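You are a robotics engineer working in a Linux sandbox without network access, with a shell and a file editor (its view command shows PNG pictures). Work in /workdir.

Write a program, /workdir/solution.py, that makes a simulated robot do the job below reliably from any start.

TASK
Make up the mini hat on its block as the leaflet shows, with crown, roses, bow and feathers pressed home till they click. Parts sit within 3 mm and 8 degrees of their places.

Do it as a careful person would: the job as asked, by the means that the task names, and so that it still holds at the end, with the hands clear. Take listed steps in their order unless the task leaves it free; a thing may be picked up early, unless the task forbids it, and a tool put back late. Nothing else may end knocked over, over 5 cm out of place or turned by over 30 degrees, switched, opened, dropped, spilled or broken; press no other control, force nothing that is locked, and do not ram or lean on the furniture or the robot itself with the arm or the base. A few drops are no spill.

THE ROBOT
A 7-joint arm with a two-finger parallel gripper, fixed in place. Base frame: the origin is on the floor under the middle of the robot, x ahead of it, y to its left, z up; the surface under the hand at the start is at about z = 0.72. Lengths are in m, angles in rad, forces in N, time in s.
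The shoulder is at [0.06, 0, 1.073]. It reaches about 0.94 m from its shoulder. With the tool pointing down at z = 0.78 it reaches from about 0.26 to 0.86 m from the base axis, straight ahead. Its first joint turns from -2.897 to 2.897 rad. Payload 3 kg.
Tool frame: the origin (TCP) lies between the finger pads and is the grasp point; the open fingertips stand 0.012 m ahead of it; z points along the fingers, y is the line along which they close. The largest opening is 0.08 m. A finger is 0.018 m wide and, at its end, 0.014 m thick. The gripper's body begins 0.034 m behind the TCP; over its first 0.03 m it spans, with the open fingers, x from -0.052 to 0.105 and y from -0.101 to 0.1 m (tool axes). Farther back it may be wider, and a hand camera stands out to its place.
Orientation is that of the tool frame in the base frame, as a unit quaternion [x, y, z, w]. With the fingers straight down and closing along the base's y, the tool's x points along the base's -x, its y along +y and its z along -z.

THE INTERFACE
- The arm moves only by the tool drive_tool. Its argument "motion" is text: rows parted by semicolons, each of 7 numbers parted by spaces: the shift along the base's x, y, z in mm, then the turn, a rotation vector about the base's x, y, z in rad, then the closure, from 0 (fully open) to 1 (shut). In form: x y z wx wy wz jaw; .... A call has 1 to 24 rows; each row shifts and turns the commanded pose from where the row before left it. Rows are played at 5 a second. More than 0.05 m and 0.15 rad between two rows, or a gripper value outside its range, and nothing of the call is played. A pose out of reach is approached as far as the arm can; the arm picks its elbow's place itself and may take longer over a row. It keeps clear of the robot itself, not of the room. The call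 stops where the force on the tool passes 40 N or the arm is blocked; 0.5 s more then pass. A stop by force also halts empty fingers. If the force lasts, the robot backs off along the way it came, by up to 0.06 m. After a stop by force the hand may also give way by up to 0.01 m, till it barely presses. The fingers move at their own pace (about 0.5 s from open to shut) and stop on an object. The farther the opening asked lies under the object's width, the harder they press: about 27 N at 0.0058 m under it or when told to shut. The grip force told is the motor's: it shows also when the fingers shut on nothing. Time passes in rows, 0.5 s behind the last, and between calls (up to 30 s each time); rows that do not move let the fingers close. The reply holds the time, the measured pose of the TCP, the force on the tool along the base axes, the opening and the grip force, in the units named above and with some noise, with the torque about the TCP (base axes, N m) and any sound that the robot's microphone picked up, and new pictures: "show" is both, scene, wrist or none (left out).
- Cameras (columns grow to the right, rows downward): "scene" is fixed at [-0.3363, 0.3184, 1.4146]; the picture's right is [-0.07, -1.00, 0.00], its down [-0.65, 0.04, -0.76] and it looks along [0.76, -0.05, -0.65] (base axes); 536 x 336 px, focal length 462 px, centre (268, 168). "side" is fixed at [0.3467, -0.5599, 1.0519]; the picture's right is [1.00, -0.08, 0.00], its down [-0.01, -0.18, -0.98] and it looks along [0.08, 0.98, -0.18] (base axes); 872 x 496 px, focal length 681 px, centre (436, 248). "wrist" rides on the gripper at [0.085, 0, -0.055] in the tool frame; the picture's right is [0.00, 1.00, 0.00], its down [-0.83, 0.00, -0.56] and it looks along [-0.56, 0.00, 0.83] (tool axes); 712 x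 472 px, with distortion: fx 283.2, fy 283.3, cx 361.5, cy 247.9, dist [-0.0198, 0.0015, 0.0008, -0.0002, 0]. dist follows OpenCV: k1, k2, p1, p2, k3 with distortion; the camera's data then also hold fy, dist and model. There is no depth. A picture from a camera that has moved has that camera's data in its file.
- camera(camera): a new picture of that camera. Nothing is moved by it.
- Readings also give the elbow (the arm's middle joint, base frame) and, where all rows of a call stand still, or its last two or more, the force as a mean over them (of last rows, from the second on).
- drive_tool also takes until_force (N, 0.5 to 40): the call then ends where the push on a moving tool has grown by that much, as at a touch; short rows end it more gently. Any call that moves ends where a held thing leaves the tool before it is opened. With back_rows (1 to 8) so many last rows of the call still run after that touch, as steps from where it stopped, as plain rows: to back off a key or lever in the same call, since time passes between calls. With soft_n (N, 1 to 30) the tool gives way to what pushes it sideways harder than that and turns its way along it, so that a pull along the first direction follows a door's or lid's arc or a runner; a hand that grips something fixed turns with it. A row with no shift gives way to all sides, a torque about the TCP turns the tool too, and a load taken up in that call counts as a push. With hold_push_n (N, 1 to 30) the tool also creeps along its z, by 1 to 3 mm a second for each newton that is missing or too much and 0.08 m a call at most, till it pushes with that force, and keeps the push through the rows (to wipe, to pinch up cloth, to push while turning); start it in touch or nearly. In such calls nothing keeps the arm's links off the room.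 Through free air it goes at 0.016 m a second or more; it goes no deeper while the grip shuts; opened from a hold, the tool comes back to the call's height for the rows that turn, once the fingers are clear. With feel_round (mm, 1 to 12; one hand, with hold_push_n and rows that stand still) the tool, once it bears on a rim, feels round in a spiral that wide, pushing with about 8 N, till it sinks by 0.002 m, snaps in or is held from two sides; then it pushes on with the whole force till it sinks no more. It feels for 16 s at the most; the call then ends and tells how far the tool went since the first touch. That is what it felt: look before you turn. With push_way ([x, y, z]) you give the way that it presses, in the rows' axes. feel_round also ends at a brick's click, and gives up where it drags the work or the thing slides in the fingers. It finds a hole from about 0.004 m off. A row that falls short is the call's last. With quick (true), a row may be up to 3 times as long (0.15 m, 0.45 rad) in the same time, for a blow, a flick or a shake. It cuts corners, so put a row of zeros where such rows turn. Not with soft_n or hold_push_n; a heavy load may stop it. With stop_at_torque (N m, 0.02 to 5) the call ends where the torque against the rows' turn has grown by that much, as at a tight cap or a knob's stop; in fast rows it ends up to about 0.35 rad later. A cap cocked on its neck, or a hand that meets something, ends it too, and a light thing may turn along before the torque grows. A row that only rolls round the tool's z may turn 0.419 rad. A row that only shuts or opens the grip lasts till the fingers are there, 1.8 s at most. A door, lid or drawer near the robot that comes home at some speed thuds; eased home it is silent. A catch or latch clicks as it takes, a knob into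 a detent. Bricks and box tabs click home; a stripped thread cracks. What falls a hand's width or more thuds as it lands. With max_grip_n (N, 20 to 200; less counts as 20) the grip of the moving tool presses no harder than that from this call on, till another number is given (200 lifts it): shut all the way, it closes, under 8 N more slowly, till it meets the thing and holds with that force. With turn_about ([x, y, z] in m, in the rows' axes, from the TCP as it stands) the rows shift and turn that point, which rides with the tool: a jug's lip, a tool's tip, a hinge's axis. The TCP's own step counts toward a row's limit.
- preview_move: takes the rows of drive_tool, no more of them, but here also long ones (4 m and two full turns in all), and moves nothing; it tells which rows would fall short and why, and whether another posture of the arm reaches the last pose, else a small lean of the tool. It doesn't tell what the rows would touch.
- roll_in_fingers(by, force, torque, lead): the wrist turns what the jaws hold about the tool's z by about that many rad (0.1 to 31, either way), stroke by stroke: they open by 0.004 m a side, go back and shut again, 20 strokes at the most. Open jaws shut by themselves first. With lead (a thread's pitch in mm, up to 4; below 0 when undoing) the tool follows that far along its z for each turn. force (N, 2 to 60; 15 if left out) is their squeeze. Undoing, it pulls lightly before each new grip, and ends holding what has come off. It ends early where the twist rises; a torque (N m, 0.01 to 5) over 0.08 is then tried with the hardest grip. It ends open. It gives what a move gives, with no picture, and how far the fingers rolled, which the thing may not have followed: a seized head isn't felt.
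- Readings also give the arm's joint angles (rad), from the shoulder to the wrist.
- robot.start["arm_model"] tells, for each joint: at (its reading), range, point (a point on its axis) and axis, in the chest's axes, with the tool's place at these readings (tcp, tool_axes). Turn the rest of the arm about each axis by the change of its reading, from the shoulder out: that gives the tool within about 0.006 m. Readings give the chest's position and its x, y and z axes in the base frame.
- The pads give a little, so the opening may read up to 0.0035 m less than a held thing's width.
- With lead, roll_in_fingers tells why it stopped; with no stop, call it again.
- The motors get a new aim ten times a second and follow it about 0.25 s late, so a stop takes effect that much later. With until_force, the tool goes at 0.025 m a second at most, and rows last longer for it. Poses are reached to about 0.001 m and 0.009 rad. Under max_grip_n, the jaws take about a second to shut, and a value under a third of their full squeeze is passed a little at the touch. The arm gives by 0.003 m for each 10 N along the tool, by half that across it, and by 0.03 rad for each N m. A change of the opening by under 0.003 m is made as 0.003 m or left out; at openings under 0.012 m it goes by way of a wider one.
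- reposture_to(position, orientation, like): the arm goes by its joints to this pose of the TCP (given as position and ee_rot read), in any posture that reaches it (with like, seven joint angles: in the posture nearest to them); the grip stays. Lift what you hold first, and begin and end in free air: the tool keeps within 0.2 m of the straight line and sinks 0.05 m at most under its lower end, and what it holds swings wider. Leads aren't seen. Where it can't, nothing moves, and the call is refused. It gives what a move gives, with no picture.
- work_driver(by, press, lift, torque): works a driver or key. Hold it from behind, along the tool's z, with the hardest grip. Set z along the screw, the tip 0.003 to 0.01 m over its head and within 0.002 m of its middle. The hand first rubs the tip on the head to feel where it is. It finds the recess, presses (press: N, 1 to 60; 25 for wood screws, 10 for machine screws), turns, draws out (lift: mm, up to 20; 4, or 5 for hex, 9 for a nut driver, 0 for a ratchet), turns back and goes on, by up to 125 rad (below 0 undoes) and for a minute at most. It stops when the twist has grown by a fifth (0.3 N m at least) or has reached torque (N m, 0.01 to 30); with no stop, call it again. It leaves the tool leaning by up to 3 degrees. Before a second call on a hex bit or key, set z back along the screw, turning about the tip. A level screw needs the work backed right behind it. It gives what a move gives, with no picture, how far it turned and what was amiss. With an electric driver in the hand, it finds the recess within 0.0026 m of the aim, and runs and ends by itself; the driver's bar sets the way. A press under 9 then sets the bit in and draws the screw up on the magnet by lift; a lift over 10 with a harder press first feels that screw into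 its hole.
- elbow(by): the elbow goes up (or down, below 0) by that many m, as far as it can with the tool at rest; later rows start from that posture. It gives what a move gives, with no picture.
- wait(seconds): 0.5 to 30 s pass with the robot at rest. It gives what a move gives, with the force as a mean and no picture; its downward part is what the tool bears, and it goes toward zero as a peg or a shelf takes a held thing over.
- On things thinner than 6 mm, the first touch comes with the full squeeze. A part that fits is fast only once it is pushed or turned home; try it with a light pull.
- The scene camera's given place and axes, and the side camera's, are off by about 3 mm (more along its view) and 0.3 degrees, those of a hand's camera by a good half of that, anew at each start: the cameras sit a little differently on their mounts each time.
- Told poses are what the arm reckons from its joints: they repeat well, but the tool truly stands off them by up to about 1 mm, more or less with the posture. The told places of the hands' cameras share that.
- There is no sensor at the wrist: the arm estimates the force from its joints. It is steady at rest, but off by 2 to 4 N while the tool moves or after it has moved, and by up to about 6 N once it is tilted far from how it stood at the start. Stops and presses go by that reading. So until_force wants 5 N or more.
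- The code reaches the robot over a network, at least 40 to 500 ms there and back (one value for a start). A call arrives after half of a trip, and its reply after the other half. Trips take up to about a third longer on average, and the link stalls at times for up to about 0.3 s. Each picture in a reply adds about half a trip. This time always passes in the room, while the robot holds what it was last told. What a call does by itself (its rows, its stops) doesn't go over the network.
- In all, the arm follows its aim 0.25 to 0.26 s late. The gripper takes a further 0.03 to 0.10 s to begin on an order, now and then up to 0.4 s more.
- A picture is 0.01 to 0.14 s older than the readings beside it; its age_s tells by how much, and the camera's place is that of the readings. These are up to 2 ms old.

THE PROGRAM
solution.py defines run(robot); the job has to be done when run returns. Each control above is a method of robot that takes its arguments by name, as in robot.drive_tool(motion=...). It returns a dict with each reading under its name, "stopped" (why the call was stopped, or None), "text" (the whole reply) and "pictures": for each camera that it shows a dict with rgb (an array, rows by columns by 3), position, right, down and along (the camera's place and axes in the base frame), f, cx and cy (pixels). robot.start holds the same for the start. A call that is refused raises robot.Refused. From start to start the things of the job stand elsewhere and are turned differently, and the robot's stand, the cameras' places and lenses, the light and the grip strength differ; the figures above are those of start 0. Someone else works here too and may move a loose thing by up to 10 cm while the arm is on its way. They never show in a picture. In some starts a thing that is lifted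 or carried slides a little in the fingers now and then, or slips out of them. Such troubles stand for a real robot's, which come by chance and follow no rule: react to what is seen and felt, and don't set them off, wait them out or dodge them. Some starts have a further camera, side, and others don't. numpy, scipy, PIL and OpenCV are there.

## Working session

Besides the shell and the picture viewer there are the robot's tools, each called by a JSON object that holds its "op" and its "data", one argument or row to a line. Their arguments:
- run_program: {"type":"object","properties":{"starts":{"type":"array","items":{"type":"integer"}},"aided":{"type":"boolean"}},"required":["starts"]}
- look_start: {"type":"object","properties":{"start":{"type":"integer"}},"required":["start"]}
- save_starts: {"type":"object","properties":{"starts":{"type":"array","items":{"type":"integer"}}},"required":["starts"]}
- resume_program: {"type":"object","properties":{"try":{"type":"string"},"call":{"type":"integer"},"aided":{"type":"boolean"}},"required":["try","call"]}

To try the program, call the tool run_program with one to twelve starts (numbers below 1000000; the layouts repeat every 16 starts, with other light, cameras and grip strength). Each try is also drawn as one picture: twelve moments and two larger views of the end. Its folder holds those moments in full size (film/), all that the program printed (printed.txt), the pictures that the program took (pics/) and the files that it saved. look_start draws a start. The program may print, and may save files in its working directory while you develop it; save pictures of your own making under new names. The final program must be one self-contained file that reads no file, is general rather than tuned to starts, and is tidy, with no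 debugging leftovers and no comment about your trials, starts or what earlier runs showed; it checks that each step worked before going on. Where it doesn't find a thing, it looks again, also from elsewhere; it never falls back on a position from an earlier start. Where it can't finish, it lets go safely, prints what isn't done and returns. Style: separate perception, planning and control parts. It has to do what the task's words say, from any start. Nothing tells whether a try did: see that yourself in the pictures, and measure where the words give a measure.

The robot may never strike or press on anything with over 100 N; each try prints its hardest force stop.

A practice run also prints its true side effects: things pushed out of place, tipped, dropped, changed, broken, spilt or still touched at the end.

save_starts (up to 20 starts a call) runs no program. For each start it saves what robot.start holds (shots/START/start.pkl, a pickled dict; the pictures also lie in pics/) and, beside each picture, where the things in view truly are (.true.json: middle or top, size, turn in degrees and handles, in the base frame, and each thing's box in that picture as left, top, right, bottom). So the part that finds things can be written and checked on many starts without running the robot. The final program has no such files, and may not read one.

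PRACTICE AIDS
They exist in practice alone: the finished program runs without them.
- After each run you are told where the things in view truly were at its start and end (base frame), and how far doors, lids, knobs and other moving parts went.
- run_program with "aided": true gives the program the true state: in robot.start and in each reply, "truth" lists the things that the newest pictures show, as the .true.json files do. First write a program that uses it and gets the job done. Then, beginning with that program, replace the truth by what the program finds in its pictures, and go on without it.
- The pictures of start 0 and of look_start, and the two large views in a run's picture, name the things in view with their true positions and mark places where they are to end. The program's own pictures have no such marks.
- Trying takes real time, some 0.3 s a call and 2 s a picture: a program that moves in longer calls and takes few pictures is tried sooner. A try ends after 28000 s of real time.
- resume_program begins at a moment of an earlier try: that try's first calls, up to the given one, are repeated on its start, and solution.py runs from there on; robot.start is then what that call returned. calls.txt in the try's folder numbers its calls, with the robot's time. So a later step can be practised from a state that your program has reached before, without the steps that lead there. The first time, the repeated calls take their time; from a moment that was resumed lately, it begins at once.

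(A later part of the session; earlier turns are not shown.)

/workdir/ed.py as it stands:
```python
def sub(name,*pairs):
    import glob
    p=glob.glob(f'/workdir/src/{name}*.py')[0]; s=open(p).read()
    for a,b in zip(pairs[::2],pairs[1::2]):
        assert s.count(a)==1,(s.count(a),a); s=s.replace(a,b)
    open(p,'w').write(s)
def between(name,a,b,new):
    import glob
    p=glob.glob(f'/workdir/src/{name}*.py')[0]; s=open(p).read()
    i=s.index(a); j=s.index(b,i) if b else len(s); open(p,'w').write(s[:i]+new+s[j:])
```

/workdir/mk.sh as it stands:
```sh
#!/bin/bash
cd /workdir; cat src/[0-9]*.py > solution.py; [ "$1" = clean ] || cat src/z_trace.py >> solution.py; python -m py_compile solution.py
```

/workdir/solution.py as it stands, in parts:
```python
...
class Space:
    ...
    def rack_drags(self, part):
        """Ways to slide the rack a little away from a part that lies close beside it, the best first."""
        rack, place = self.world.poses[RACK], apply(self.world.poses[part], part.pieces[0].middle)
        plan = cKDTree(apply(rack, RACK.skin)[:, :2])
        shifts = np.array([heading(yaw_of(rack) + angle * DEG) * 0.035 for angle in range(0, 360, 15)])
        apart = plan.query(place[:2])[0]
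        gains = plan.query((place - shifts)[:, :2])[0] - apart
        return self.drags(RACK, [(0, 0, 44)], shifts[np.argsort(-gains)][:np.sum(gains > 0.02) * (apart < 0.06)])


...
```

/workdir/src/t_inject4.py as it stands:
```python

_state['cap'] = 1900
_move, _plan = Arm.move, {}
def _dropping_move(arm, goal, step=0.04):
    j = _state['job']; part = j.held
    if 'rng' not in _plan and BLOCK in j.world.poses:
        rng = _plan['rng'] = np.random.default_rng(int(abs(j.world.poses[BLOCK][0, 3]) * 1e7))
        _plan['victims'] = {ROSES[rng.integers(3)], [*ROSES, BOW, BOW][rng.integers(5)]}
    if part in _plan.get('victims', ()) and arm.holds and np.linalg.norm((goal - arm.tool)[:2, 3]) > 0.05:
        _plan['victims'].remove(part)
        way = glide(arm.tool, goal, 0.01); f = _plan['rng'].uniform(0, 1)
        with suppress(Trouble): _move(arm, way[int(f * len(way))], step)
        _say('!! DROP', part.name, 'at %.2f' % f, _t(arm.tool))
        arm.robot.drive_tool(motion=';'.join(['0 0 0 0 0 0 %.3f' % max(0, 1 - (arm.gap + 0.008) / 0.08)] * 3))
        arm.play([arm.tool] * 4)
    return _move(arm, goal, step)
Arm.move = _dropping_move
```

```bash
cd /workdir && grep -v "^   #" runs/069_start122/log.txt | cut -c1-170 | head -80
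```

```text
> find yellow rose
  confirm rack True [406.7 328.2 720.0 y-46.2 t0.0] m0.74(s0.77 c0.93 n261)  (0.2s)
  search yellow rose [363.3 330.8 764.0 y-46.2 t0.0] m0.00 (0.3s)
  find_again yellow rose True [325.5 347.2 739.0 y180.0 t180.0]  (7.2s)
> mount yellow rose
  plan None (0.0s)
> stage yellow rose
  plan None (0.1s)
  plan None (2.2s)
> slide rack
> find yellow rose
  confirm rack True [430.8 306.7 720.0 y-46.5 t0.0] m0.72(s0.75 c0.92 n253)  (0.2s)
  search yellow rose [0.0 0.0 0.0 y0.0 t0.0] m0.00 (0.4s)
  find_again yellow rose True [325.4 347.3 739.0 y180.0 t180.0]  (17.5s)
!! yellow rose: the hand has no way to take it
> mount yellow rose
  plan None (0.0s)
> stage yellow rose
  plan None (0.1s)
  plan yellow rose cost 40.0 h[ 0.  0. 11.] grip [ 0. -0.  8.] at [325.4 347.3 736.0 y112 l0] to [155.2 549.0 736.0 y40 l0] (0.4s)
> take yellow rose
  confirm yellow rose True [326.0 347.3 739.1 y180.0 t180.0] m0.56(s0.59 c0.90 n89)  (0.1s)
  held yellow rose m0.14(s0.23 c0.37 n110) d[ 0.  -0.   9.7] r[0. 0. 0.]; m0.65(s0.72 c0.82 n98) d[ 0.1  0.  -1.1] r[-0.2 -1.2  0.2]; 
> set_down
> release
> find yellow rose
  search yellow rose [0.0 0.0 0.0 y0.0 t0.0] m0.00 (0.4s)
  find_again yellow rose True [155.1 548.7 739.0 y180.0 t180.0]  (20.9s)
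  plan None (0.0s)
> stage yellow rose
  plan None (0.1s)
  plan yellow rose cost 35.7 h[ 0.  0. 11.] grip [-5.  0.  8.] at [157.6 548.7 736.8 y-80 l45] to [163.0 544.5 738.7 y71 l30] (0.2s)
> take yellow rose
  confirm yellow rose True [156.0 548.7 739.0 y180.0 t180.0] m0.77(s0.81 c0.92 n88)  (0.1s)
  held yellow rose m0.39(s0.39 c0.99 n107) d[-7.2 -0.   7. ] r[-0.  0. -0.]; m0.84(s0.86 c0.97 n110) d[ 0.2 -0.1 -0. ] r[-0.4 -4.4 -0.5]; 
> set_down
> release
> find yellow rose
> withdraw
  search yellow rose [0.0 0.0 0.0 y0.0 t0.0] m0.00 (0.3s)
  find_again yellow rose True [168.8 539.5 733.7 y147.9 t90.0]  (22.3s)
  plan yellow rose cost 4.7 h[ 0.  0. 11.] grip [0. 0. 8.] at [154.6 548.4 739.4 y68 l45] to [283.1 379.4 778.7 y156 l45] (0.1s)
> take yellow rose
  confirm yellow rose True [169.1 539.4 733.7 y147.4 t90.0] m0.75(s0.78 c0.92 n67)  (0.1s)
  held yellow rose m0.46(s0.49 c0.88 n78) d[-7.3 -0.1  6.8] r[ 0.4  0.  -0.4]; m0.75(s0.80 c0.87 n80) d[-0.1 -0.1 -0.2] r[ 0.1  0.8 -0.1]; 
> line_up yellow rose
  held yellow rose m0.11(s0.26 c0.16 n96) d[10.3  0.  10.2] r[ 0.  -0.1 -0. ]; m0.62(s0.87 c0.52 n79) d[-0.   0.1 -0.1] r[-0.  -0.6 -0.1]; 
  confirm brim True [227.7 362.0 748.0 y80.0 t0.1] m0.48(s0.66 c0.54 n205)  (0.1s)
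> insert yellow rose
  find_hole [ 0.2  0.1 -0. ] (0.0s)
> release
  confirm_seated yellow rose True [279.9 376.9 763.3 y-144.9 t0.1] off [2.  1.4 0.9] m0.49(s0.59 c0.70 n79)  (0.1s)
!! done ['brim', 'crown', 'band', 'red rose', 'pink rose', 'yellow rose']
```

```bash
cd /workdir && python - <<'EOF'
from ed import *
sub('50','np.sum(gains > 0.02) * (apart < 0.06)]','np.sum(gains > 0.012) * (apart < 0.06)]')
EOF
awk 'length>120' src/[0-9]*.py; rm -rf tmp/src_070; cp -r src tmp/src_070; ./mk.sh && cat src/t_inject4.py >> solution.py
```

```text
(no output)
```

{"op": "run_program", "data": {
  "starts": [114,240,121,124,127,119]
}}

```text
start 114: the program ran to its end; ended at 978 s after 397 calls; force stops 1, the hardest at 40 N; side effects: none; picture: runs/070_start114/film.png
truly, at the start (base frame, m): hat block middle [0.316, 0.468, 0.749], turned -165.0 degrees; straw hat brim middle [0.046, 0.618, 0.729], turned -139.0 degrees; hat band middle [0.122, 0.494, 0.726], turned 72.0 degrees; pearl hatpin middle [0.229, 0.315, 0.725], turned 39.0 degrees; straw hat crown middle [0.185, 0.388, 0.743], turned 73.0 degrees; hat feather middle [0.499, 0.42, 0.799], turned -50.0 degrees; hat rose middle [0.395, 0.263, 0.769], turned -50.0 degrees; hat rose middle [0.402, 0.348, 0.769], turned -50.0 degrees; hat rose middle [0.356, 0.309, 0.769], turned -50.0 degrees; hat bow middle [0.441, 0.302, 0.768], turned -50.0 degrees; hat feather middle [0.537, 0.374, 0.799], turned -50.0 degrees; trimmings block middle [0.444, 0.344, 0.742], turned -50.0 degrees
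truly, at the end (base frame, m): hat block middle [0.316, 0.468, 0.749], turned -165.0 degrees; straw hat brim middle [0.316, 0.469, 0.757], turned 61.0 degrees; hat band middle [0.316, 0.469, 0.759], turned 12.0 degrees; pearl hatpin middle [0.229, 0.315, 0.725], turned 39.0 degrees; straw hat crown middle [0.316, 0.469, 0.775], turned 44.0 degrees; hat feather middle [0.499, 0.42, 0.799], turned -50.0 degrees; hat rose middle [0.303, 0.418, 0.767], turned 61.0 degrees; hat rose middle [0.346, 0.427, 0.767], turned 61.0 degrees; hat rose middle [0.334, 0.388, 0.734], turned 77.0 degrees; hat bow middle [0.441, 0.302, 0.768], turned -50.0 degrees; hat feather middle [0.538, 0.374, 0.799], turned -50.0 degrees; trimmings block middle [0.445, 0.345, 0.742], turned -50.0 degrees; mini hat leaflet middle [0.478, 0.653, 0.853], turned -45.0 degrees
yellow rose: it slipped out of the fingers
yellow rose: the hand has no way to take it
yellow rose: the hand has no way to take it
yellow rose: the hand has no way to take it
yellow rose: the hand has no way to take it
yellow rose: the hand has no way to take it
yellow rose: the hand has no way to take it
yellow rose: the hand has no way to take it
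yellow rose: the hand has no way to take it
Stopped: gave up on the yellow rose. Not done: yellow rose, bow, left feather, right feather, pin

start 240: the program ran to its end; ended at 783 s after 491 calls; force stops 0; side effects: none; picture: runs/070_start240/film.png
truly, at the start (base frame, m): hat block middle [0.374, 0.213, 0.749], turned -43.0 degrees; straw hat brim middle [0.195, 0.391, 0.729], turned -80.0 degrees; hat band middle [0.275, 0.565, 0.726], turned 63.0 degrees; pearl hatpin middle [0.4, 0.526, 0.725], turned -23.0 degrees; straw hat crown middle [0.53, 0.323, 0.743], turned -170.0 degrees; hat feather middle [0.645, 0.272, 0.799], turned -43.0 degrees; hat rose middle [0.562, 0.104, 0.769], turned -43.0 degrees; hat rose middle [0.559, 0.189, 0.769], turned -43.0 degrees; hat rose middle [0.518, 0.145, 0.769], turned -43.0 degrees; hat bow middle [0.603, 0.148, 0.768], turned -43.0 degrees; hat feather middle [0.689, 0.232, 0.799], turned -43.0 degrees; trimmings block middle [0.601, 0.191, 0.742], turned -43.0 degrees; mini hat leaflet middle [0.579, 0.536, 0.853], turned -45.0 degrees
truly, at the end (base frame, m): hat block middle [0.374, 0.213, 0.749], turned -43.0 degrees; straw hat brim middle [0.374, 0.213, 0.757], turned 49.0 degrees; hat band middle [0.374, 0.212, 0.759], turned 38.0 degrees; pearl hatpin middle [0.374, 0.213, 0.79], turned -116.0 degrees; straw hat crown middle [0.374, 0.213, 0.775], turned 134.0 degrees; hat feather middle [0.328, 0.206, 0.798], turned 49.0 degrees; hat rose middle [0.351, 0.166, 0.767], turned 49.0 degrees; hat rose middle [0.395, 0.165, 0.767], turned -139.0 degrees; hat rose middle [0.424, 0.198, 0.767], turned -44.0 degrees; hat bow middle [0.417, 0.242, 0.766], turned -132.0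 degrees; hat feather middle [0.384, 0.27, 0.798], turned 49.0 degrees; trimmings block middle [0.595, 0.185, 0.742], turned -42.0 degrees; mini hat leaflet middle [0.579, 0.536, 0.853], turned -45.0 degrees
pink rose: it slipped out of the fingers
yellow rose: its stem is jammed
yellow rose: it did not click
yellow rose: it did not click
yellow rose: it did not click
yellow rose: it does not go home
The hat is made up.

start 121: the program ran to its end; ended at 8 s after 4 calls; force stops 0; side effects: none; picture: runs/070_start121/film.png
truly, at the start (base frame, m): hat block middle [0.089, 0.654, 0.749], turned -180.0 degrees; straw hat brim middle [-0.104, 0.616, 0.729], turned -28.0 degrees; hat band middle [0.102, 0.529, 0.726], turned 131.0 degrees; pearl hatpin middle [0.337, 0.795, 0.725], turned 66.0 degrees; straw hat crown middle [0.206, 0.559, 0.743], turned 66.0 degrees; hat feather middle [0.297, 0.697, 0.799], turned 13.0 degrees; hat rose middle [0.389, 0.534, 0.769], turned 13.0 degrees; hat rose middle [0.317, 0.579, 0.769], turned 13.0 degrees; hat rose middle [0.331, 0.52, 0.769], turned 13.0 degrees; hat bow middle [0.376, 0.592, 0.768], turned 13.0 degrees; hat feather middle [0.355, 0.711, 0.799], turned 13.0 degrees; trimmings block middle [0.34, 0.615, 0.742], turned 13.0 degrees; little balloon middle [-0.31, 0.565, 0.763], turned 0.0 degrees; mini hat leaflet middle [0.144, 0.938, 0.853], turned 3.0 degrees; little balloon middle [-0.31, 0.625, 0.763], turned 0.0 degrees; little balloon middle [-0.31, 0.685, 0.763], turned 0.0 degrees
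truly, at the end (base frame, m): hat block middle [0.089, 0.654, 0.749], turned -180.0 degrees; straw hat brim middle [-0.104, 0.616, 0.729], turned -28.0 degrees; hat band middle [0.102, 0.529, 0.726], turned 131.0 degrees; pearl hatpin middle [0.337, 0.795, 0.725], turned 66.0 degrees; straw hat crown middle [0.206, 0.559, 0.743], turned 66.0 degrees; hat feather middle [0.297, 0.697, 0.799], turned 13.0 degrees; hat rose middle [0.389, 0.534, 0.769], turned 13.0 degrees; hat rose middle [0.317, 0.579, 0.769], turned 13.0 degrees; hat rose middle [0.331, 0.52, 0.769], turned 13.0 degrees; hat bow middle [0.376, 0.592, 0.768], turned 13.0 degrees; hat feather middle [0.355, 0.711, 0.799], turned 13.0 degrees; little balloon middle [-0.31, 0.565, 0.763], turned 0.0 degrees; brass pole middle [-0.372, 0.565, 0.788], turned 0.0 degrees; little balloon middle [-0.31, 0.625, 0.763], turned 0.0 degrees; brass pole middle [-0.372, 0.625, 0.788], turned 0.0 degrees; little balloon middle [-0.31, 0.685, 0.763], turned 0.0 degrees
Stopped: the hand was stopped on its way. Not done: brim, crown, band, red rose, pink rose, yellow rose, bow, left feather, right feather, pin

start 124: the program ran to its end; ended at 880 s after 519 calls; force stops 0; side effects: none; picture: runs/070_start124/film.png
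truly, at the start (base frame, m): hat block middle [0.468, 0.465, 0.749], turned -92.0 degrees; straw hat brim middle [0.556, 0.719, 0.729], turned -8.0 degrees; hat band middle [0.636, 0.472, 0.726], turned -19.0 degrees; pearl hatpin middle [0.64, 0.316, 0.725], turned 160.0 degrees; straw hat crown middle [0.375, 0.61, 0.743], turned 63.0 degrees; hat feather middle [0.573, 0.2, 0.799], turned -108.0 degrees; hat rose middle [0.385, 0.204, 0.769], turned -108.0 degrees; hat rose middle [0.461, 0.243, 0.769], turned -108.0 degrees; hat rose middle [0.404, 0.261, 0.769], turned -108.0 degrees; hat bow middle [0.442, 0.186, 0.768], turned -108.0 degrees; hat feather middle [0.555, 0.143, 0.799], turned -108.0 degrees; trimmings block middle [0.48, 0.206, 0.742], turned -108.0 degrees
truly, at the end (base frame, m): hat block middle [0.468, 0.465, 0.749], turned -92.0 degrees; straw hat brim middle [0.468, 0.465, 0.757], turned 20.0 degrees; hat band middle [0.468, 0.465, 0.759], turned -14.0 degrees; pearl hatpin middle [0.468, 0.466, 0.79], turned -145.0 degrees; straw hat crown middle [0.468, 0.465, 0.775], turned 113.0 degrees; hat feather middle [0.424, 0.481, 0.798], turned 20.0 degrees; hat rose middle [0.425, 0.435, 0.767], turned 20.0 degrees; hat rose middle [0.464, 0.414, 0.767], turned -145.0 degrees; hat rose middle [0.505, 0.429, 0.767], turned 20.0 degrees; hat bow middle [0.52, 0.47, 0.766], turned -161.0 degrees; hat feather middle [0.504, 0.511, 0.798], turned 20.0 degrees; trimmings block middle [0.48, 0.206, 0.742], turned -108.0 degrees; mini hat leaflet middle [0.794, 0.377, 0.853], turned -92.0 degrees; little balloon middle [0.475, 0.86, 0.763], turned -90.0 degrees
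pink rose: it slipped out of the fingers
pink rose: the hat has been moved
yellow rose: it slipped out of the fingers
The hat is made up.

start 127: the program ran to its end; ended at 1198 s after 557 calls; force stops 0; side effects: none; picture: runs/070_start127/film.png
truly, at the start (base frame, m): hat block middle [0.39, 0.35, 0.749], turned 140.0 degrees; straw hat brim middle [0.202, 0.482, 0.729], turned -122.0 degrees; hat band middle [0.22, 0.705, 0.726], turned -167.0 degrees; pearl hatpin middle [0.545, 0.435, 0.725], turned -122.0 degrees; straw hat crown middle [0.337, 0.591, 0.743], turned -47.0 degrees; hat feather middle [0.575, 0.305, 0.799], turned -59.0 degrees; hat rose middle [0.448, 0.167, 0.769], turned -59.0 degrees; hat rose middle [0.469, 0.249, 0.769], turned -59.0 degrees; hat rose middle [0.418, 0.218, 0.769], turned -59.0 degrees; hat bow middle [0.5, 0.198, 0.768], turned -59.0 degrees; hat feather middle [0.606, 0.253, 0.799], turned -59.0 degrees; little balloon middle [0.004, 0.654, 0.763], turned -45.0 degrees; little balloon middle [0.046, 0.697, 0.763], turned -45.0 degrees; brass pole middle [-0.04, 0.698, 0.788], turned -45.0 degrees; brass pole middle [0.002, 0.74, 0.788], turned -45.0 degrees; little balloon middle [0.088, 0.739, 0.763], turned -45.0 degrees
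truly, at the end (base frame, m): hat block middle [0.39, 0.35, 0.749], turned 140.0 degrees; straw hat brim middle [0.39, 0.35, 0.757], turned 52.0 degrees; hat band middle [0.39, 0.35, 0.759], turned 124.0 degrees; pearl hatpin middle [0.545, 0.435, 0.725], turned -122.0 degrees; straw hat crown middle [0.39, 0.35, 0.775], turned -100.0 degrees; hat feather middle [0.596, 0.274, 0.799], turned -61.0 degrees; hat rose middle [0.369, 0.302, 0.767], turned 52.0 degrees; hat rose middle [0.413, 0.303, 0.767], turned 52.0 degrees; hat rose middle [0.203, 0.51, 0.733], turned -115.0 degrees; hat bow middle [0.516, 0.17, 0.768], turned -61.0 degrees; hat feather middle [0.625, 0.222, 0.799], turned -61.0 degrees; trimmings block middle [0.528, 0.211, 0.742], turned -61.0 degrees; mini hat leaflet middle [0.601, 0.589, 0.853], turned -43.0 degrees
yellow rose: it slipped out of the fingers
yellow rose: the hand has no way to take it
yellow rose: it did not click
yellow rose: it did not click
yellow rose: the hat has been moved
yellow rose: the hat has been moved
yellow rose: the hat has been moved
yellow rose: the hat has been moved
yellow rose: the hat has been moved
yellow rose: the hat has been moved
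yellow rose: the hat has been moved
Stopped: gave up on the yellow rose. Not done: yellow rose, bow, left feather, right feather, pin

start 119: the program ran to its end; ended at 813 s after 503 calls; force stops 0; side effects: none; picture: runs/070_start119/film.png
truly, at the start (base frame, m): hat block middle [0.377, 0.398, 0.749], turned 132.0 degrees; straw hat brim middle [0.218, 0.556, 0.729], turned 54.0 degrees; hat band middle [0.387, 0.744, 0.726], turned -93.0 degrees; pearl hatpin middle [0.407, 0.293, 0.725], turned 115.0 degrees; straw hat crown middle [0.489, 0.537, 0.743], turned -49.0 degrees; hat feather middle [0.604, 0.332, 0.799], turned -24.0 degrees; hat rose middle [0.58, 0.146, 0.769], turned -24.0 degrees; hat rose middle [0.55, 0.225, 0.769], turned -24.0 degrees; hat rose middle [0.525, 0.17, 0.769], turned -24.0 degrees; hat bow middle [0.605, 0.201, 0.768], turned -24.0 degrees; hat feather middle [0.659, 0.308, 0.799], turned -24.0 degrees; trimmings block middle [0.589, 0.24, 0.742], turned -24.0 degrees
truly, at the end (base frame, m): hat block middle [0.377, 0.398, 0.749], turned 132.0 degrees; straw hat brim middle [0.377, 0.398, 0.757], turned 52.0 degrees; hat band middle [0.377, 0.397, 0.759], turned -71.0 degrees; pearl hatpin middle [0.406, 0.258, 0.725], turned 35.0 degrees; straw hat crown middle [0.377, 0.398, 0.775], turned 18.0 degrees; hat feather middle [0.604, 0.332, 0.799], turned -24.0 degrees; hat rose middle [0.357, 0.35, 0.767], turned 52.0 degrees; hat rose middle [0.185, 0.521, 0.733], turned 118.0 degrees; hat rose middle [0.525, 0.17, 0.769], turned -24.0 degrees; hat bow middle [0.604, 0.201, 0.768], turned -24.0 degrees; hat feather middle [0.659, 0.308, 0.799], turned -24.0 degrees; little balloon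 middle [0.074, 0.654, 0.763], turned -45.0 degrees; little balloon middle [0.117, 0.697, 0.763], turned -45.0 degrees; little balloon middle [0.159, 0.739, 0.763], turned -45.0 degrees; trimmings block middle [0.589, 0.24, 0.742], turned -24.0 degrees; mini hat leaflet middle [0.647, 0.603, 0.853], turned -43.0 degrees
pink rose: it slipped out of the fingers
pink rose: the hat has been moved
pink rose: the hat has been moved
pink rose: the hat has been moved
pink rose: the hat has been moved
pink rose: the hat has been moved
pink rose: the hat has been moved
pink rose: the hat has been moved
pink rose: the hat has been moved
Stopped: gave up on the pink rose. Not done: pink rose, yellow rose, bow, left feather, right feather, pin
```

```bash
cd /workdir; cat runs/070_start121/log.txt | cut -c1-330; cat runs/070_start121/calls.txt; python - <<'EOF'
import pickle,glob
print(glob.glob('/workdir/runs/070_start121/*'))
EOF
```

```text
> survey
   #1 1s [63.6 542.9 1060.4 y-90 l0] F [0.2, -2.1, -0.6] g80.0 q0.02,0.0    
   #3 7s [-168.2 388.3 1059.1 y-7 l0] F [-1.1, -0.3, 0.8] g80.0 q-0.73,-0.3   STOP stopped in row 16: the arm was blocked (arm near the robot's body); the commanded pose is now the measured one {'stops so far': 1}
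> withdraw
   #4 8s [-167.0 389.5 1060.3 y-7 l0] F [-0.3, -0.3, 2.4] g80.0 q-0.73,-0.3    {'stops so far': 1}
!! Stopped: the hand was stopped on its way. Not done: brim, crown, band, red rose, pink rose, yellow rose, bow, left feather, right feather, pin
END cpu 1s views 0 calls 4
1 1.2 s drive_tool
2 1.3 s preview_move
3 7.2 s drive_tool
4 8.0 s drive_tool
['/workdir/runs/070_start121/log.txt', '/workdir/runs/070_start121/film', '/workdir/runs/070_start121/calls.txt', '/workdir/runs/070_start121/solution.py', '/workdir/runs/070_start121/printed.txt', '/workdir/runs/070_start121/pics', '/workdir/runs/070_start121/world.pkl', '/workdir/runs/070_start121/film.png']
```

View /workdir/runs/070_start121/film.png

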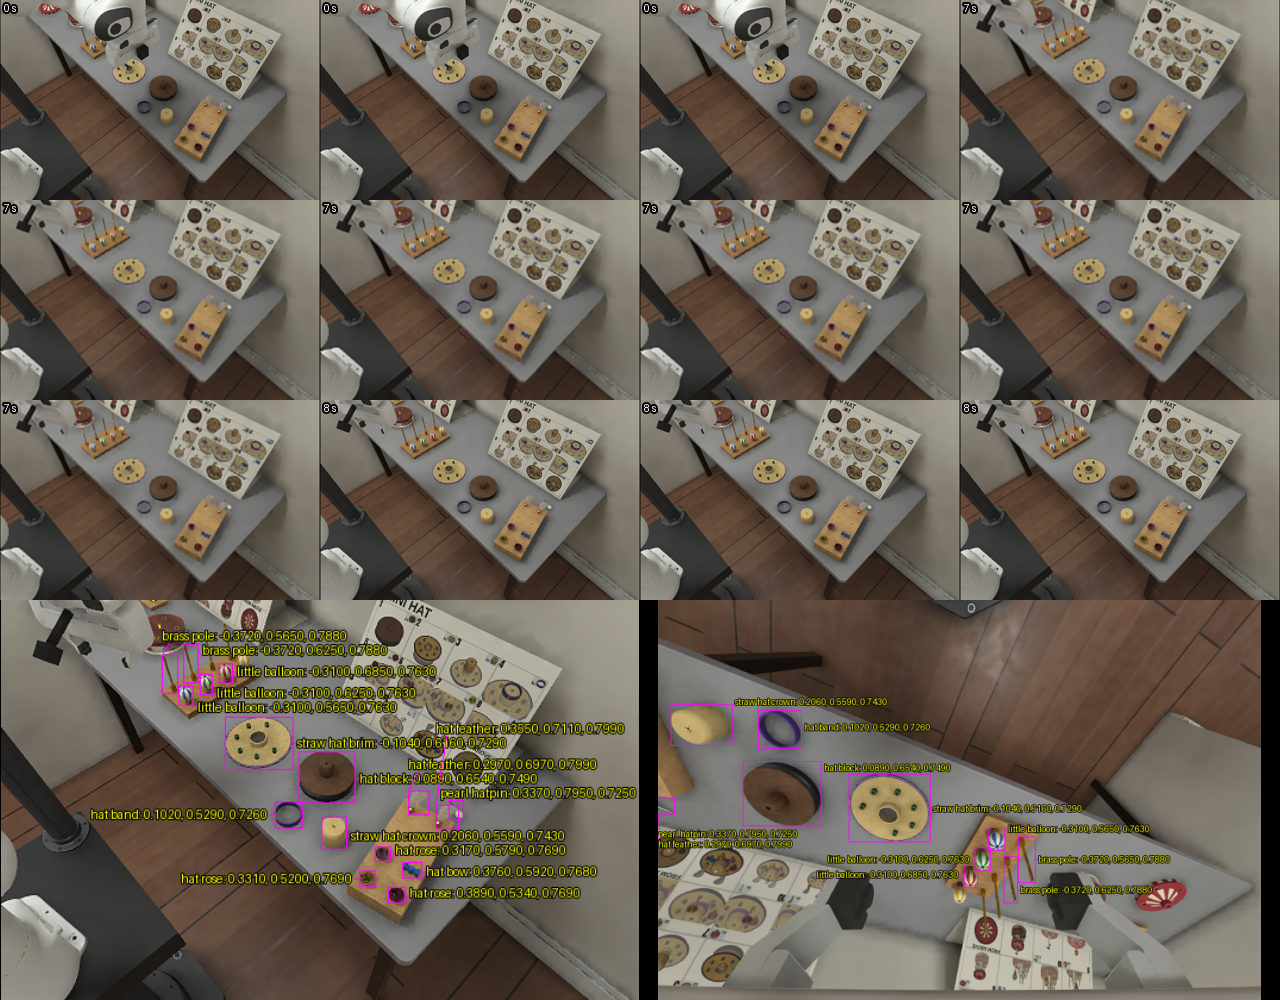

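```bash
cd /workdir && for s in 119 127; do echo == $s; sed -n '/!! DROP/,$p' runs/070_start$s/log.txt | grep -E "^(  plan [a-z]|  confirm|  find_again|!!|> slide|  held)" | head -48 | cut -c1-165; done
```

```text
== 119
!! DROP pink rose at 0.82 [423.9 333.0 832.6 y73 l0]
!! pink rose: it slipped out of the fingers
  find_again pink rose True [430.3 325.4 736.9 y-36.6 t105.0]  (5.3s)
  plan pink rose cost 5.2 h[ 0.  0. 11.] grip [ 0. -0.  4.] at [439.1 318.8 738.0 y103 l5] to [196.0 521.9 737.6 y135 l10] (0.3s)
  confirm pink rose True [430.5 326.2 736.9 y-37.6 t105.0] m0.51(s0.55 c0.85 n73)  (0.1s)
  held pink rose m0.28(s0.44 c0.39 n59) d[ 0.7 -0.1  9.2] r[-0.  0. -0.]; m0.75(s0.78 c0.93 n54) d[ 0.  -0.1 -1.3] r[ 0.3  2.9 -0.7]; 
  find_again pink rose True [186.4 517.4 733.7 y29.2 t90.0]  (5.5s)
  plan pink rose cost 4.7 h[ 0.  0. 11.] grip [0. 0. 8.] at [201.0 525.5 739.4 y-46 l45] to [406.4 348.5 779.1 y97 l45] (0.1s)
  confirm pink rose True [186.4 517.7 733.7 y28.5 t90.0] m0.69(s0.71 c0.95 n66)  (0.1s)
  held pink rose m0.40(s0.41 c0.95 n80) d[-7.  -0.3  7.1] r[ 0.2 -0.  -0.2]; m0.69(s0.71 c0.95 n81) d[ 0.2 -0.1  0.1] r[-0.1  0.9  0.1]; 
  held pink rose m0.09(s0.25 c0.13 n99) d[15.4 -0.1 15.1] r[-0.  0.  0.]; m0.49(s0.76 c0.40 n80) d[-0.1  0.   0. ] r[-0.4 -0.5  0.4]; 
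  confirm brim False [377.6 397.7 748.3 y52.1 t0.4] m0.33(s0.55 c0.36 n269)  (0.2s)
  find_again brim True [377.9 397.7 748.2 y51.9 t0.4]  (2.5s)
!! pink rose: the hat has been moved
  plan pink rose cost 4.7 h[ 0.  0. 11.] grip [0. 0. 8.] at [201.7 525.6 739.5 y-47 l45] to [406.0 348.0 779.1 y97 l45] (0.1s)
  confirm pink rose True [185.2 521.1 733.9 y26.8 t90.1] m0.66(s0.68 c0.95 n68)  (0.1s)
  held pink rose m0.42(s0.44 c0.94 n80) d[-7.1 -0.3  7.1] r[ 0.5 -0.  -0.5]; m0.65(s0.67 c0.95 n79) d[-0.   0.1 -0.1] r[-0.1  1.1 -0. ]; 
  held pink rose m0.09(s0.21 c0.17 n90) d[7.  0.  6.8] r[-0.  0.  0.]; m0.54(s0.82 c0.43 n79) d[-0.1 -0.1 -0. ] r[ 0.2 -0.8 -0.2]; 
  confirm brim False [377.7 397.8 748.3 y52.1 t0.4] m0.34(s0.56 c0.37 n262)  (0.1s)
  find_again brim True [377.9 398.0 748.2 y51.8 t0.4]  (1.7s)
!! pink rose: the hat has been moved
  plan pink rose cost 4.7 h[ 0.  0. 11.] grip [0. 0. 8.] at [198.7 528.6 739.3 y-48 l45] to [406.0 348.2 779.1 y96 l45] (0.1s)
  confirm pink rose True [183.9 521.1 733.8 y26.7 t90.4] m0.63(s0.64 c0.96 n64)  (0.1s)
  held pink rose m0.41(s0.42 c0.94 n78) d[-7.1  0.2  7.1] r[-0.2 -0.   0.2]; m0.62(s0.64 c0.94 n80) d[ 0.  0. -0.] r[-0.1  1.1  0.1]; 
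  held pink rose m0.13(s0.32 c0.16 n98) d[15.8 -0.1 15.4] r[-0. -0.  0.]; m0.52(s0.82 c0.41 n80) d[-0.1  0.1 -0.1] r[ 0.3 -0.7 -0.3]; 
  confirm brim False [377.9 398.0 748.2 y52.1 t0.4] m0.35(s0.57 c0.37 n268)  (0.1s)
  find_again brim True [378.0 397.7 748.2 y51.7 t0.4]  (1.6s)
!! pink rose: the hat has been moved
  plan pink rose cost 4.6 h[ 0.  0. 11.] grip [-0.  0.  6.] at [196.8 527.4 738.7 y-49 l45] to [405.0 348.7 777.7 y96 l45] (0.1s)
  confirm pink rose True [183.2 520.1 734.4 y26.8 t90.1] m0.66(s0.67 c0.96 n67)  (0.1s)
  held pink rose m0.43(s0.45 c0.94 n80) d[-7.1  0.2  7.1] r[-0.3 -0.   0.3]; m0.71(s0.75 c0.92 n82) d[ 0.  -0.  -0.1] r[-0.   0.7 -0. ]; 
  held pink rose m0.12(s0.31 c0.15 n101) d[15.2 -0.2 15. ] r[-0. -0.  0.]; m0.48(s0.78 c0.38 n80) d[-0.1  0.   0.1] r[-0.1 -0.6  0.1]; 
  confirm brim False [377.9 397.9 748.3 y52.0 t0.4] m0.32(s0.54 c0.36 n263)  (0.1s)
  find_again brim True [378.0 397.7 748.2 y51.9 t0.4]  (1.9s)
!! pink rose: the hat has been moved
  plan pink rose cost 4.6 h[ 0.  0. 11.] grip [0. 0. 8.] at [197.6 527.2 739.9 y-49 l45] to [406.1 348.0 779.1 y97 l45] (0.1s)
  confirm pink rose True [182.9 519.9 734.3 y26.9 t90.0] m0.65(s0.67 c0.96 n64)  (0.1s)
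  held pink rose m0.37(s0.38 c0.94 n76) d[-7.   0.3  7.1] r[-0.2  0.   0.2]; m0.72(s0.74 c0.93 n80) d[ 0.2 -0.1  0.1] r[ 0.1  0.1 -0.1]; 
  held pink rose m0.11(s0.31 c0.13 n98) d[15.4 -0.1 15.4] r[-0.  0.  0.]; m0.49(s0.80 c0.38 n79) d[-0.2  0.   0.1] r[-0.3 -0.5  0.3]; 
  confirm brim False [377.6 398.0 748.2 y52.0 t0.4] m0.31(s0.53 c0.35 n275)  (0.1s)
  find_again brim True [378.1 397.8 748.2 y52.0 t0.4]  (1.5s)
!! pink rose: the hat has been moved
  plan pink rose cost 4.6 h[ 0.  0. 11.] grip [-0.  0.  6.] at [196.0 526.9 738.8 y-48 l45] to [405.2 348.9 777.7 y96 l45] (0.1s)
  confirm pink rose True [182.4 519.6 734.7 y27.3 t90.2] m0.64(s0.66 c0.95 n67)  (0.1s)
  held pink rose m0.39(s0.40 c0.95 n78) d[-7.1  0.3  7.1] r[-0.3 -0.   0.3]; m0.69(s0.72 c0.92 n82) d[ 0.3 -0.   0.2] r[-0.3  0.5  0.2]; 
  held pink rose m0.13(s0.31 c0.16 n101) d[15.7 -0.2 15.4] r[ 0.  0. -0.]; m0.46(s0.77 c0.35 n81) d[-0.2  0.   0.1] r[-0.3 -0.4  0.3]; 
  confirm brim False [377.9 398.1 748.3 y52.0 t0.4] m0.32(s0.53 c0.36 n269)  (0.1s)
  find_again brim True [378.0 397.7 748.2 y51.9 t0.4]  (1.5s)
== 127
!! DROP yellow rose at 0.42 [429.5 274.1 831.1 y92 l1]
!! yellow rose: it slipped out of the fingers
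  confirm rack True [511.2 239.3 720.0 y-59.0 t0.0] m0.55(s0.58 c0.90 n237)  (0.2s)
  find_again yellow rose True [424.9 277.9 733.7 y-56.9 t90.0]  (30.9s)
> slide rack
  confirm rack True [529.6 211.8 720.0 y-61.3 t0.0] m0.69(s0.70 c0.97 n231)  (0.2s)
  find_again yellow rose True [428.9 277.4 726.5 y-76.5 t52.0]  (32.5s)
!! yellow rose: the hand has no way to take it
  plan yellow rose cost 4.7 h[ 0.  0. 11.] grip [4. 0. 8.] at [432.4 262.7 739.8 y-112 l15] to [444.3 347.3 782.3 y154 l37] (0.7s)
  confirm yellow rose True [429.3 274.2 726.5 y-78.6 t52.0] m0.51(s0.54 c0.90 n32)  (0.1s)
  held yellow rose m0.06(s0.34 c0.03 n88) d[-5.2  0.  19.1] r[ 0.  0. -0.]; m0.37(s0.45 c0.69 n85) d[-0.2  0.1 -1.2] r[ 0.3 16.5 -0.6]; 
  held yellow rose m0.13(s0.33 c0.17 n99) d[ 8.9  0.2 11.8] r[ 0. -0.  0.]; m0.57(s0.64 c0.80 n85) d[-0.1 -0.2  0.1] r[ 0.9 13.5 -1.3]; 
  confirm brim True [389.6 350.3 748.1 y61.2 t0.3] m0.42(s0.62 c0.47 n254)  (0.1s)
!! yellow rose: it did not click
  held yellow rose m0.13(s0.29 c0.19 n99) d[10.3  0.1 13.5] r[-0. -0.  0.]; m0.32(s0.40 c0.63 n85) d[-0.7 -0.1 -0.9] r[ 0.3 14.5 -0.7]; 
  confirm brim True [389.3 350.2 748.1 y64.8 t0.3] m0.43(s0.61 c0.49 n256)  (0.1s)
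!! yellow rose: it did not click
  held yellow rose m0.19(s0.42 c0.20 n97) d[ 8.8  0.3 11.6] r[ 0.  -0.1  0. ]; m0.62(s0.68 c0.82 n85) d[0.5 0.  0.9] r[-0.1 10.3  0.2]; 
  confirm brim True [389.5 349.7 748.2 y53.7 t0.3] m0.36(s0.53 c0.46 n257)  (0.1s)
  held yellow rose m0.17(s0.37 c0.21 n99) d[10.3  0.3 13.5] r[-0. -0.  0.]; m0.55(s0.61 c0.83 n85) d[ 0.4 -0.   0.6] r[ 0.  10.1 -0.1]; 
  confirm brim False [389.4 349.7 748.1 y51.6 t0.3] m0.38(s0.62 c0.37 n251)  (0.1s)
  find_again brim True [390.4 350.4 748.2 y52.3 t0.3]  (1.8s)
!! yellow rose: the hat has been moved
  plan yellow rose cost 3.5 h[ 0.  0. 11.] grip [0. 0. 0.] at [430.6 265.6 757.5 y-103 l18] to [441.1 338.9 773.4 y146 l37] (4.4s)
  confirm yellow rose False [428.3 279.3 750.7 y-75.6 t52.0] m0.24(s0.42 c0.34 n63)  (0.1s)
  confirm rack False [529.1 211.7 720.0 y-61.4 t0.0] m0.42(s0.45 c0.87 n227)  (0.2s)
  find_again rack True [529.1 211.7 720.0 y-61.4 t0.0]  (1.2s)
  find_again yellow rose True [432.7 259.9 739.0 y180.0 t180.0]  (30.1s)
  plan yellow rose cost 40.0 h[ 0.  0. 11.] grip [-0. -0.  8.] at [432.7 259.9 736.0 y70 l0] to [193.1 522.7 736.0 y44 l0] (0.4s)
  confirm yellow rose True [431.2 260.1 739.1 y180.0 t180.0] m0.62(s0.69 c0.81 n71)  (0.1s)
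  held yellow rose m0.18(s0.32 c0.33 n115) d[ 0.   0.  11.5] r[-0.  0. -0.]; m0.59(s0.65 c0.81 n99) d[-0.1 -0.  -0.8] r[ 0.6 -1.3 -0. ]; 
  find_again yellow rose True [194.7 522.5 739.0 y180.0 t180.0]  (21.4s)
  plan yellow rose cost 35.5 h[ 0.  0. 11.] grip [-5.  0.  8.] at [197.2 522.5 736.8 y-75 l45] to [200.9 518.3 738.7 y75 l30] (0.3s)
  confirm yellow rose True [195.4 521.8 739.0 y180.0 t180.0] m0.74(s0.78 c0.90 n89)  (0.1s)
  held yellow rose m0.42(s0.43 c0.96 n109) d[-7.   0.1  7.1] r[0.  0.1 0. ]; m0.75(s0.76 c0.97 n113) d[ 0.3 -0.2  0. ] r[-0.2 -4.7  0.1]; 
  find_again yellow rose True [204.9 511.5 733.7 y159.1 t90.0]  (19.7s)
  plan yellow rose cost 4.8 h[ 0.  0. 11.] grip [0. 0. 8.] at [189.3 517.4 739.4 y83 l45] to [446.7 339.6 779.0 y146 l45] (0.1s)
  confirm yellow rose True [204.1 511.4 733.7 y156.9 t90.0] m0.70(s0.73 c0.91 n68)  (0.1s)
  held yellow rose m0.46(s0.49 c0.87 n79) d[-7.1 -0.2  7. ] r[ 0.3 -0.  -0.3]; m0.67(s0.73 c0.86 n82) d[ 0.1 -0.   0. ] r[-0.1  0.9  0.1]; 
  held yellow rose m0.16(s0.30 c0.28 n98) d[ 9.8 -0.2  9.7] r[-0. -0.  0.]; m0.61(s0.84 c0.53 n80) d[-0. -0. -0.] r[-0.1 -0.8  0. ]; 
  confirm brim False [389.5 349.6 748.2 y51.8 t0.3] m0.37(s0.60 c0.39 n205)  (0.1s)
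  find_again brim True [390.5 350.1 748.2 y52.2 t0.3]  (2.0s)
!! yellow rose: the hat has been moved
  plan yellow rose cost 4.8 h[ 0.  0. 11.] grip [0. 0. 8.] at [189.1 518.3 739.5 y81 l45] to [446.9 339.2 779.0 y146 l45] (0.1s)
  confirm yellow rose True [204.7 511.6 733.9 y156.6 t90.0] m0.69(s0.73 c0.89 n68)  (0.1s)
  held yellow rose m0.39(s0.42 c0.86 n76) d[-7.3 -0.   6.8] r[ 0.1  0.  -0.1]; m0.69(s0.74 c0.87 n79) d[-0.2 -0.1 -0.3] r[ 0.3 -0.5 -0.3]; 
  held yellow rose m0.14(s0.34 c0.18 n98) d[10.2  0.1 10.2] r[-0. -0.  0.]; m0.62(s0.85 c0.54 n79) d[-0.  -0.1 -0.1] r[-0.  -0.6  0.1]; 
  confirm brim False [388.9 349.8 748.2 y51.5 t0.3] m0.39(s0.60 c0.42 n228)  (0.1s)
```

```bash
cd /workdir && sed -n '/!! DROP/,$p' runs/070_start114/log.txt | grep -E "^(  plan [a-z]|  confirm|  find_again|!!|> slide|  held)|STOP|hold_push" | head -14 | cut -c1-230; grep -B8 -A3 STOP runs/070_start114/log.txt | cut -c1-200; echo == 240; grep -E "DROP" runs/070_start240/log.txt; awk '/> mount yellow/{f=1} f{print} /does not go home/{exit}' runs/070_start240/log.txt | grep -vE "^   #.*  +$" | cut -c1-170 | head -50
```

```text
!! DROP yellow rose at 0.27 [359.5 357.3 829.5 y70 l0]
!! yellow rose: it slipped out of the fingers
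  confirm rack True [444.3 344.7 720.0 y-49.8 t0.0] m0.86(s0.88 c0.96 n240)  (0.2s)
  find_again yellow rose False  (31.3s)
  confirm rack True [444.5 344.7 720.0 y-49.8 t0.0] m0.80(s0.82 c0.95 n213)  (0.2s)
  find_again yellow rose True [333.8 394.4 740.2 y-90.0 t150.0]  (34.7s)
> slide rack
   #208 373s [445.8 342.7 776.4 y40 l0] F [2.5, 0.4, 2.3] g0.0 q-0.07,0.1  {'hold_push_n': 10, 'push_way': [0, 0, -1]} STOP stopped in row 3: the force on the tool passed its limit at 40 N (the readings are from after the stop); t
  find_again yellow rose True [332.1 394.0 740.2 y-75.3 t150.0]  (41.9s)
!! yellow rose: the hand has no way to take it
  find_again yellow rose True [332.4 394.2 740.2 y-76.5 t150.0]  (32.3s)
!! yellow rose: the hand has no way to take it
  find_again yellow rose True [333.5 394.2 740.2 y-89.0 t150.0]  (29.4s)
!! yellow rose: the hand has no way to take it
  plan None (0.0s)
> stage yellow rose
  plan None (0.0s)
  plan None (0.2s)
> slide rack
   #205 366s [443.9 345.2 904.3 y40 l0] F [3.2, 0.4, 0.9] g0.0 q-0.09,0.0    
   #206 368s [444.6 345.0 794.6 y40 l0] F [3.1, 0.9, 2.0] g0.0 q-0.08,0.1    
   #207 372s [443.9 344.6 776.1 y40 l0] F [2.6, -1.1, 2.0] g0.0 q-0.07,0.1  {'until_force': 5} UF 
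   #208 373s [445.8 342.7 776.4 y40 l0] F [2.5, 0.4, 2.3] g0.0 q-0.07,0.1  {'hold_push_n': 10, 'push_way': [0, 0, -1]} STOP stopped in row 3: the force on the tool passed its limit at 40 N (the readin
   #209 374s [446.2 343.0 826.4 y40 l0] F [2.3, 0.3, 0.0] g0.0 q-0.08,0.1    {'stops so far': '1, the hardest at 40 N'}
> find yellow rose
   #211 376s [445.5 343.0 905.5 y40 l0] F [1.3, -0.8, 1.1] g0.0 q-0.09,0.0    {'stops so far': '1, the hardest at 40 N'}
== 240
!! DROP pink rose at 0.22 [520.7 183.6 831.3 y32 l0]
> mount yellow rose
  plan yellow rose cost 0.7 h[ 0.  0. 11.] grip [0. 0. 6.] at [517.7 144.3 781.0 y75 l0] to [423.6 199.2 779.7 y156 l0] (0.7s)
> take yellow rose
  confirm yellow rose True [517.4 143.8 764.0 y-42.5 t0.0] m0.43(s0.45 c0.93 n55)  (0.1s)
   #286 459s [516.7 143.9 781.2 y75 l0] F [-3.0, -0.7, -3.0] g26.0 q-0.31,0.4  {'until_force': 5} UF 
   #287 460s [516.8 144.8 785.3 y75 l0] F [-4.4, -1.5, -1.1] g26.0 q-0.32,0.4  {'until_force': 5} UF 
!! yellow rose: its stem is jammed
> set_down
> release
> find yellow rose
> withdraw
  confirm rack True [601.6 191.0 720.0 y-42.5 t0.0] m0.64(s0.69 c0.85 n231)  (0.2s)
  search yellow rose [518.4 144.4 764.0 y-42.5 t0.0] m0.41 (0.3s)
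  find_again yellow rose True [525.0 140.3 770.5 y150.6 t52.0]  (13.8s)
> mount yellow rose
  plan yellow rose cost 3.5 h[ 0.  0. 11.] grip [0. 0. 8.] at [514.2 146.3 784.4 y133 l27] to [426.9 199.5 780.9 y156 l25] (2.5s)
> take yellow rose
  confirm yellow rose True [525.4 137.8 770.5 y149.2 t52.0] m0.53(s0.63 c0.71 n66)  (0.1s)
   #316 520s [514.6 144.0 784.0 y132 l27] F [-0.9, 0.3, -1.0] g25.8 q-0.55,-1.4  {'until_force': 5} UF 
  held yellow rose m0.16(s0.27 c0.36 n82) d[-9.2 -0.1 17.5] r[-0.  0.  0.]; m0.33(s0.42 c0.60 n74) d[-0.1  0.1 -0.2] r[ 0.2  0.6 -0.2]; 
> line_up yellow rose
  held yellow rose m0.16(s0.28 c0.32 n88) d[ 8.6 -0.2 18.5] r[ 0.  0. -0.]; m0.30(s0.41 c0.51 n75) d[-1.2 -0.  -2.7] r[ 0.1 -2.5 -0.1]; 
  confirm brim True [373.5 211.9 748.2 y49.0 t0.2] m0.48(s0.63 c0.59 n251)  (0.1s)
> insert yellow rose
  find_hole [-0.9  0.9 -0. ] (0.0s)
   #326 535s [424.7 198.8 782.9 y156 l25] F [-1.5, -0.3, 2.3] g25.6 q0.12,0.2  {'until_force': 7} UF 
   #327 536s [424.9 198.8 782.8 y156 l25] F [-2.1, 0.1, 4.2] g25.6 q0.12,0.2  {'until_force': 8} UF 
   #328 538s [425.4 198.9 782.8 y156 l25] F [-2.1, 0.6, 5.2] g25.6 q0.13,0.1  {'until_force': 15} UF 
   #329 540s [425.4 199.1 782.5 y156 l25] F [-2.3, -0.7, 6.1] g25.6 q0.13,0.1  {'until_force': 22} UF 
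   #330 542s [425.7 198.4 781.3 y156 l25] F [-3.7, -3.7, 8.0] g25.6 q0.13,0.1  {'until_force': 30} UF 
!! yellow rose: it did not click
> line_up yellow rose
  held yellow rose m0.19(s0.35 c0.31 n88) d[ 7.7  0.1 17.1] r[-0. -0.  0.]; m0.34(s0.47 c0.54 n77) d[-1.9 -0.  -4.3] r[ 0.8  2.8 -0.5]; 
  confirm brim True [373.9 211.6 748.2 y49.0 t0.2] m0.47(s0.62 c0.57 n255)  (0.2s)
> insert yellow rose
  find_hole [ 0.3  0.7 -0. ] (0.0s)
   #338 551s [425.8 198.0 781.4 y155 l24] F [-2.4, -1.0, 3.3] g25.6 q0.15,0.1  {'until_force': 7} UF 
   #339 552s [426.1 198.1 781.2 y155 l24] F [-2.2, -0.1, 2.1] g25.6 q0.15,0.1  {'until_force': 8} UF 
   #340 554s [427.2 198.3 780.9 y155 l24] F [-1.8, -0.7, 4.7] g25.6 q0.15,0.1  {'until_force': 15} UF 
   #341 555s [426.9 198.4 780.9 y155 l24] F [-1.2, 0.2, 2.8] g25.6 q0.15,0.1  {'until_force': 22} UF 
   #342 558s [427.6 198.4 780.2 y155 l24] F [-1.8, -0.4, 6.5] g25.6 q0.15,0.1  {'until_force': 30} UF 
!! yellow rose: it did not click
> line_up yellow rose
  held yellow rose m0.13(s0.23 c0.33 n88) d[ 7.4 -0.  16. ] r[-0.  0. -0.]; m0.31(s0.42 c0.55 n76) d[-2.   0.  -4.3] r[ 0.2  2.5 -0.1]; 
  confirm brim True [373.5 211.6 748.1 y49.1 t0.2] m0.47(s0.63 c0.56 n253)  (0.1s)
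> insert yellow rose
  find_hole [ 0.2  0.2 -0. ] (0.0s)
   #350 567s [426.6 197.9 780.8 y156 l25] F [-3.0, -1.2, 1.6] g25.6 q0.17,0.1  {'until_force': 7} UF 
   #351 568s [426.9 198.0 780.6 y156 l25] F [-2.1, -1.8, 1.7] g25.6 q0.17,0.1  {'until_force': 8} UF 
   #352 570s [427.6 198.3 780.1 y156 l25] F [-2.7, 0.6, 3.3] g25.6 q0.17,0.1  {'until_force': 15} UF 
```

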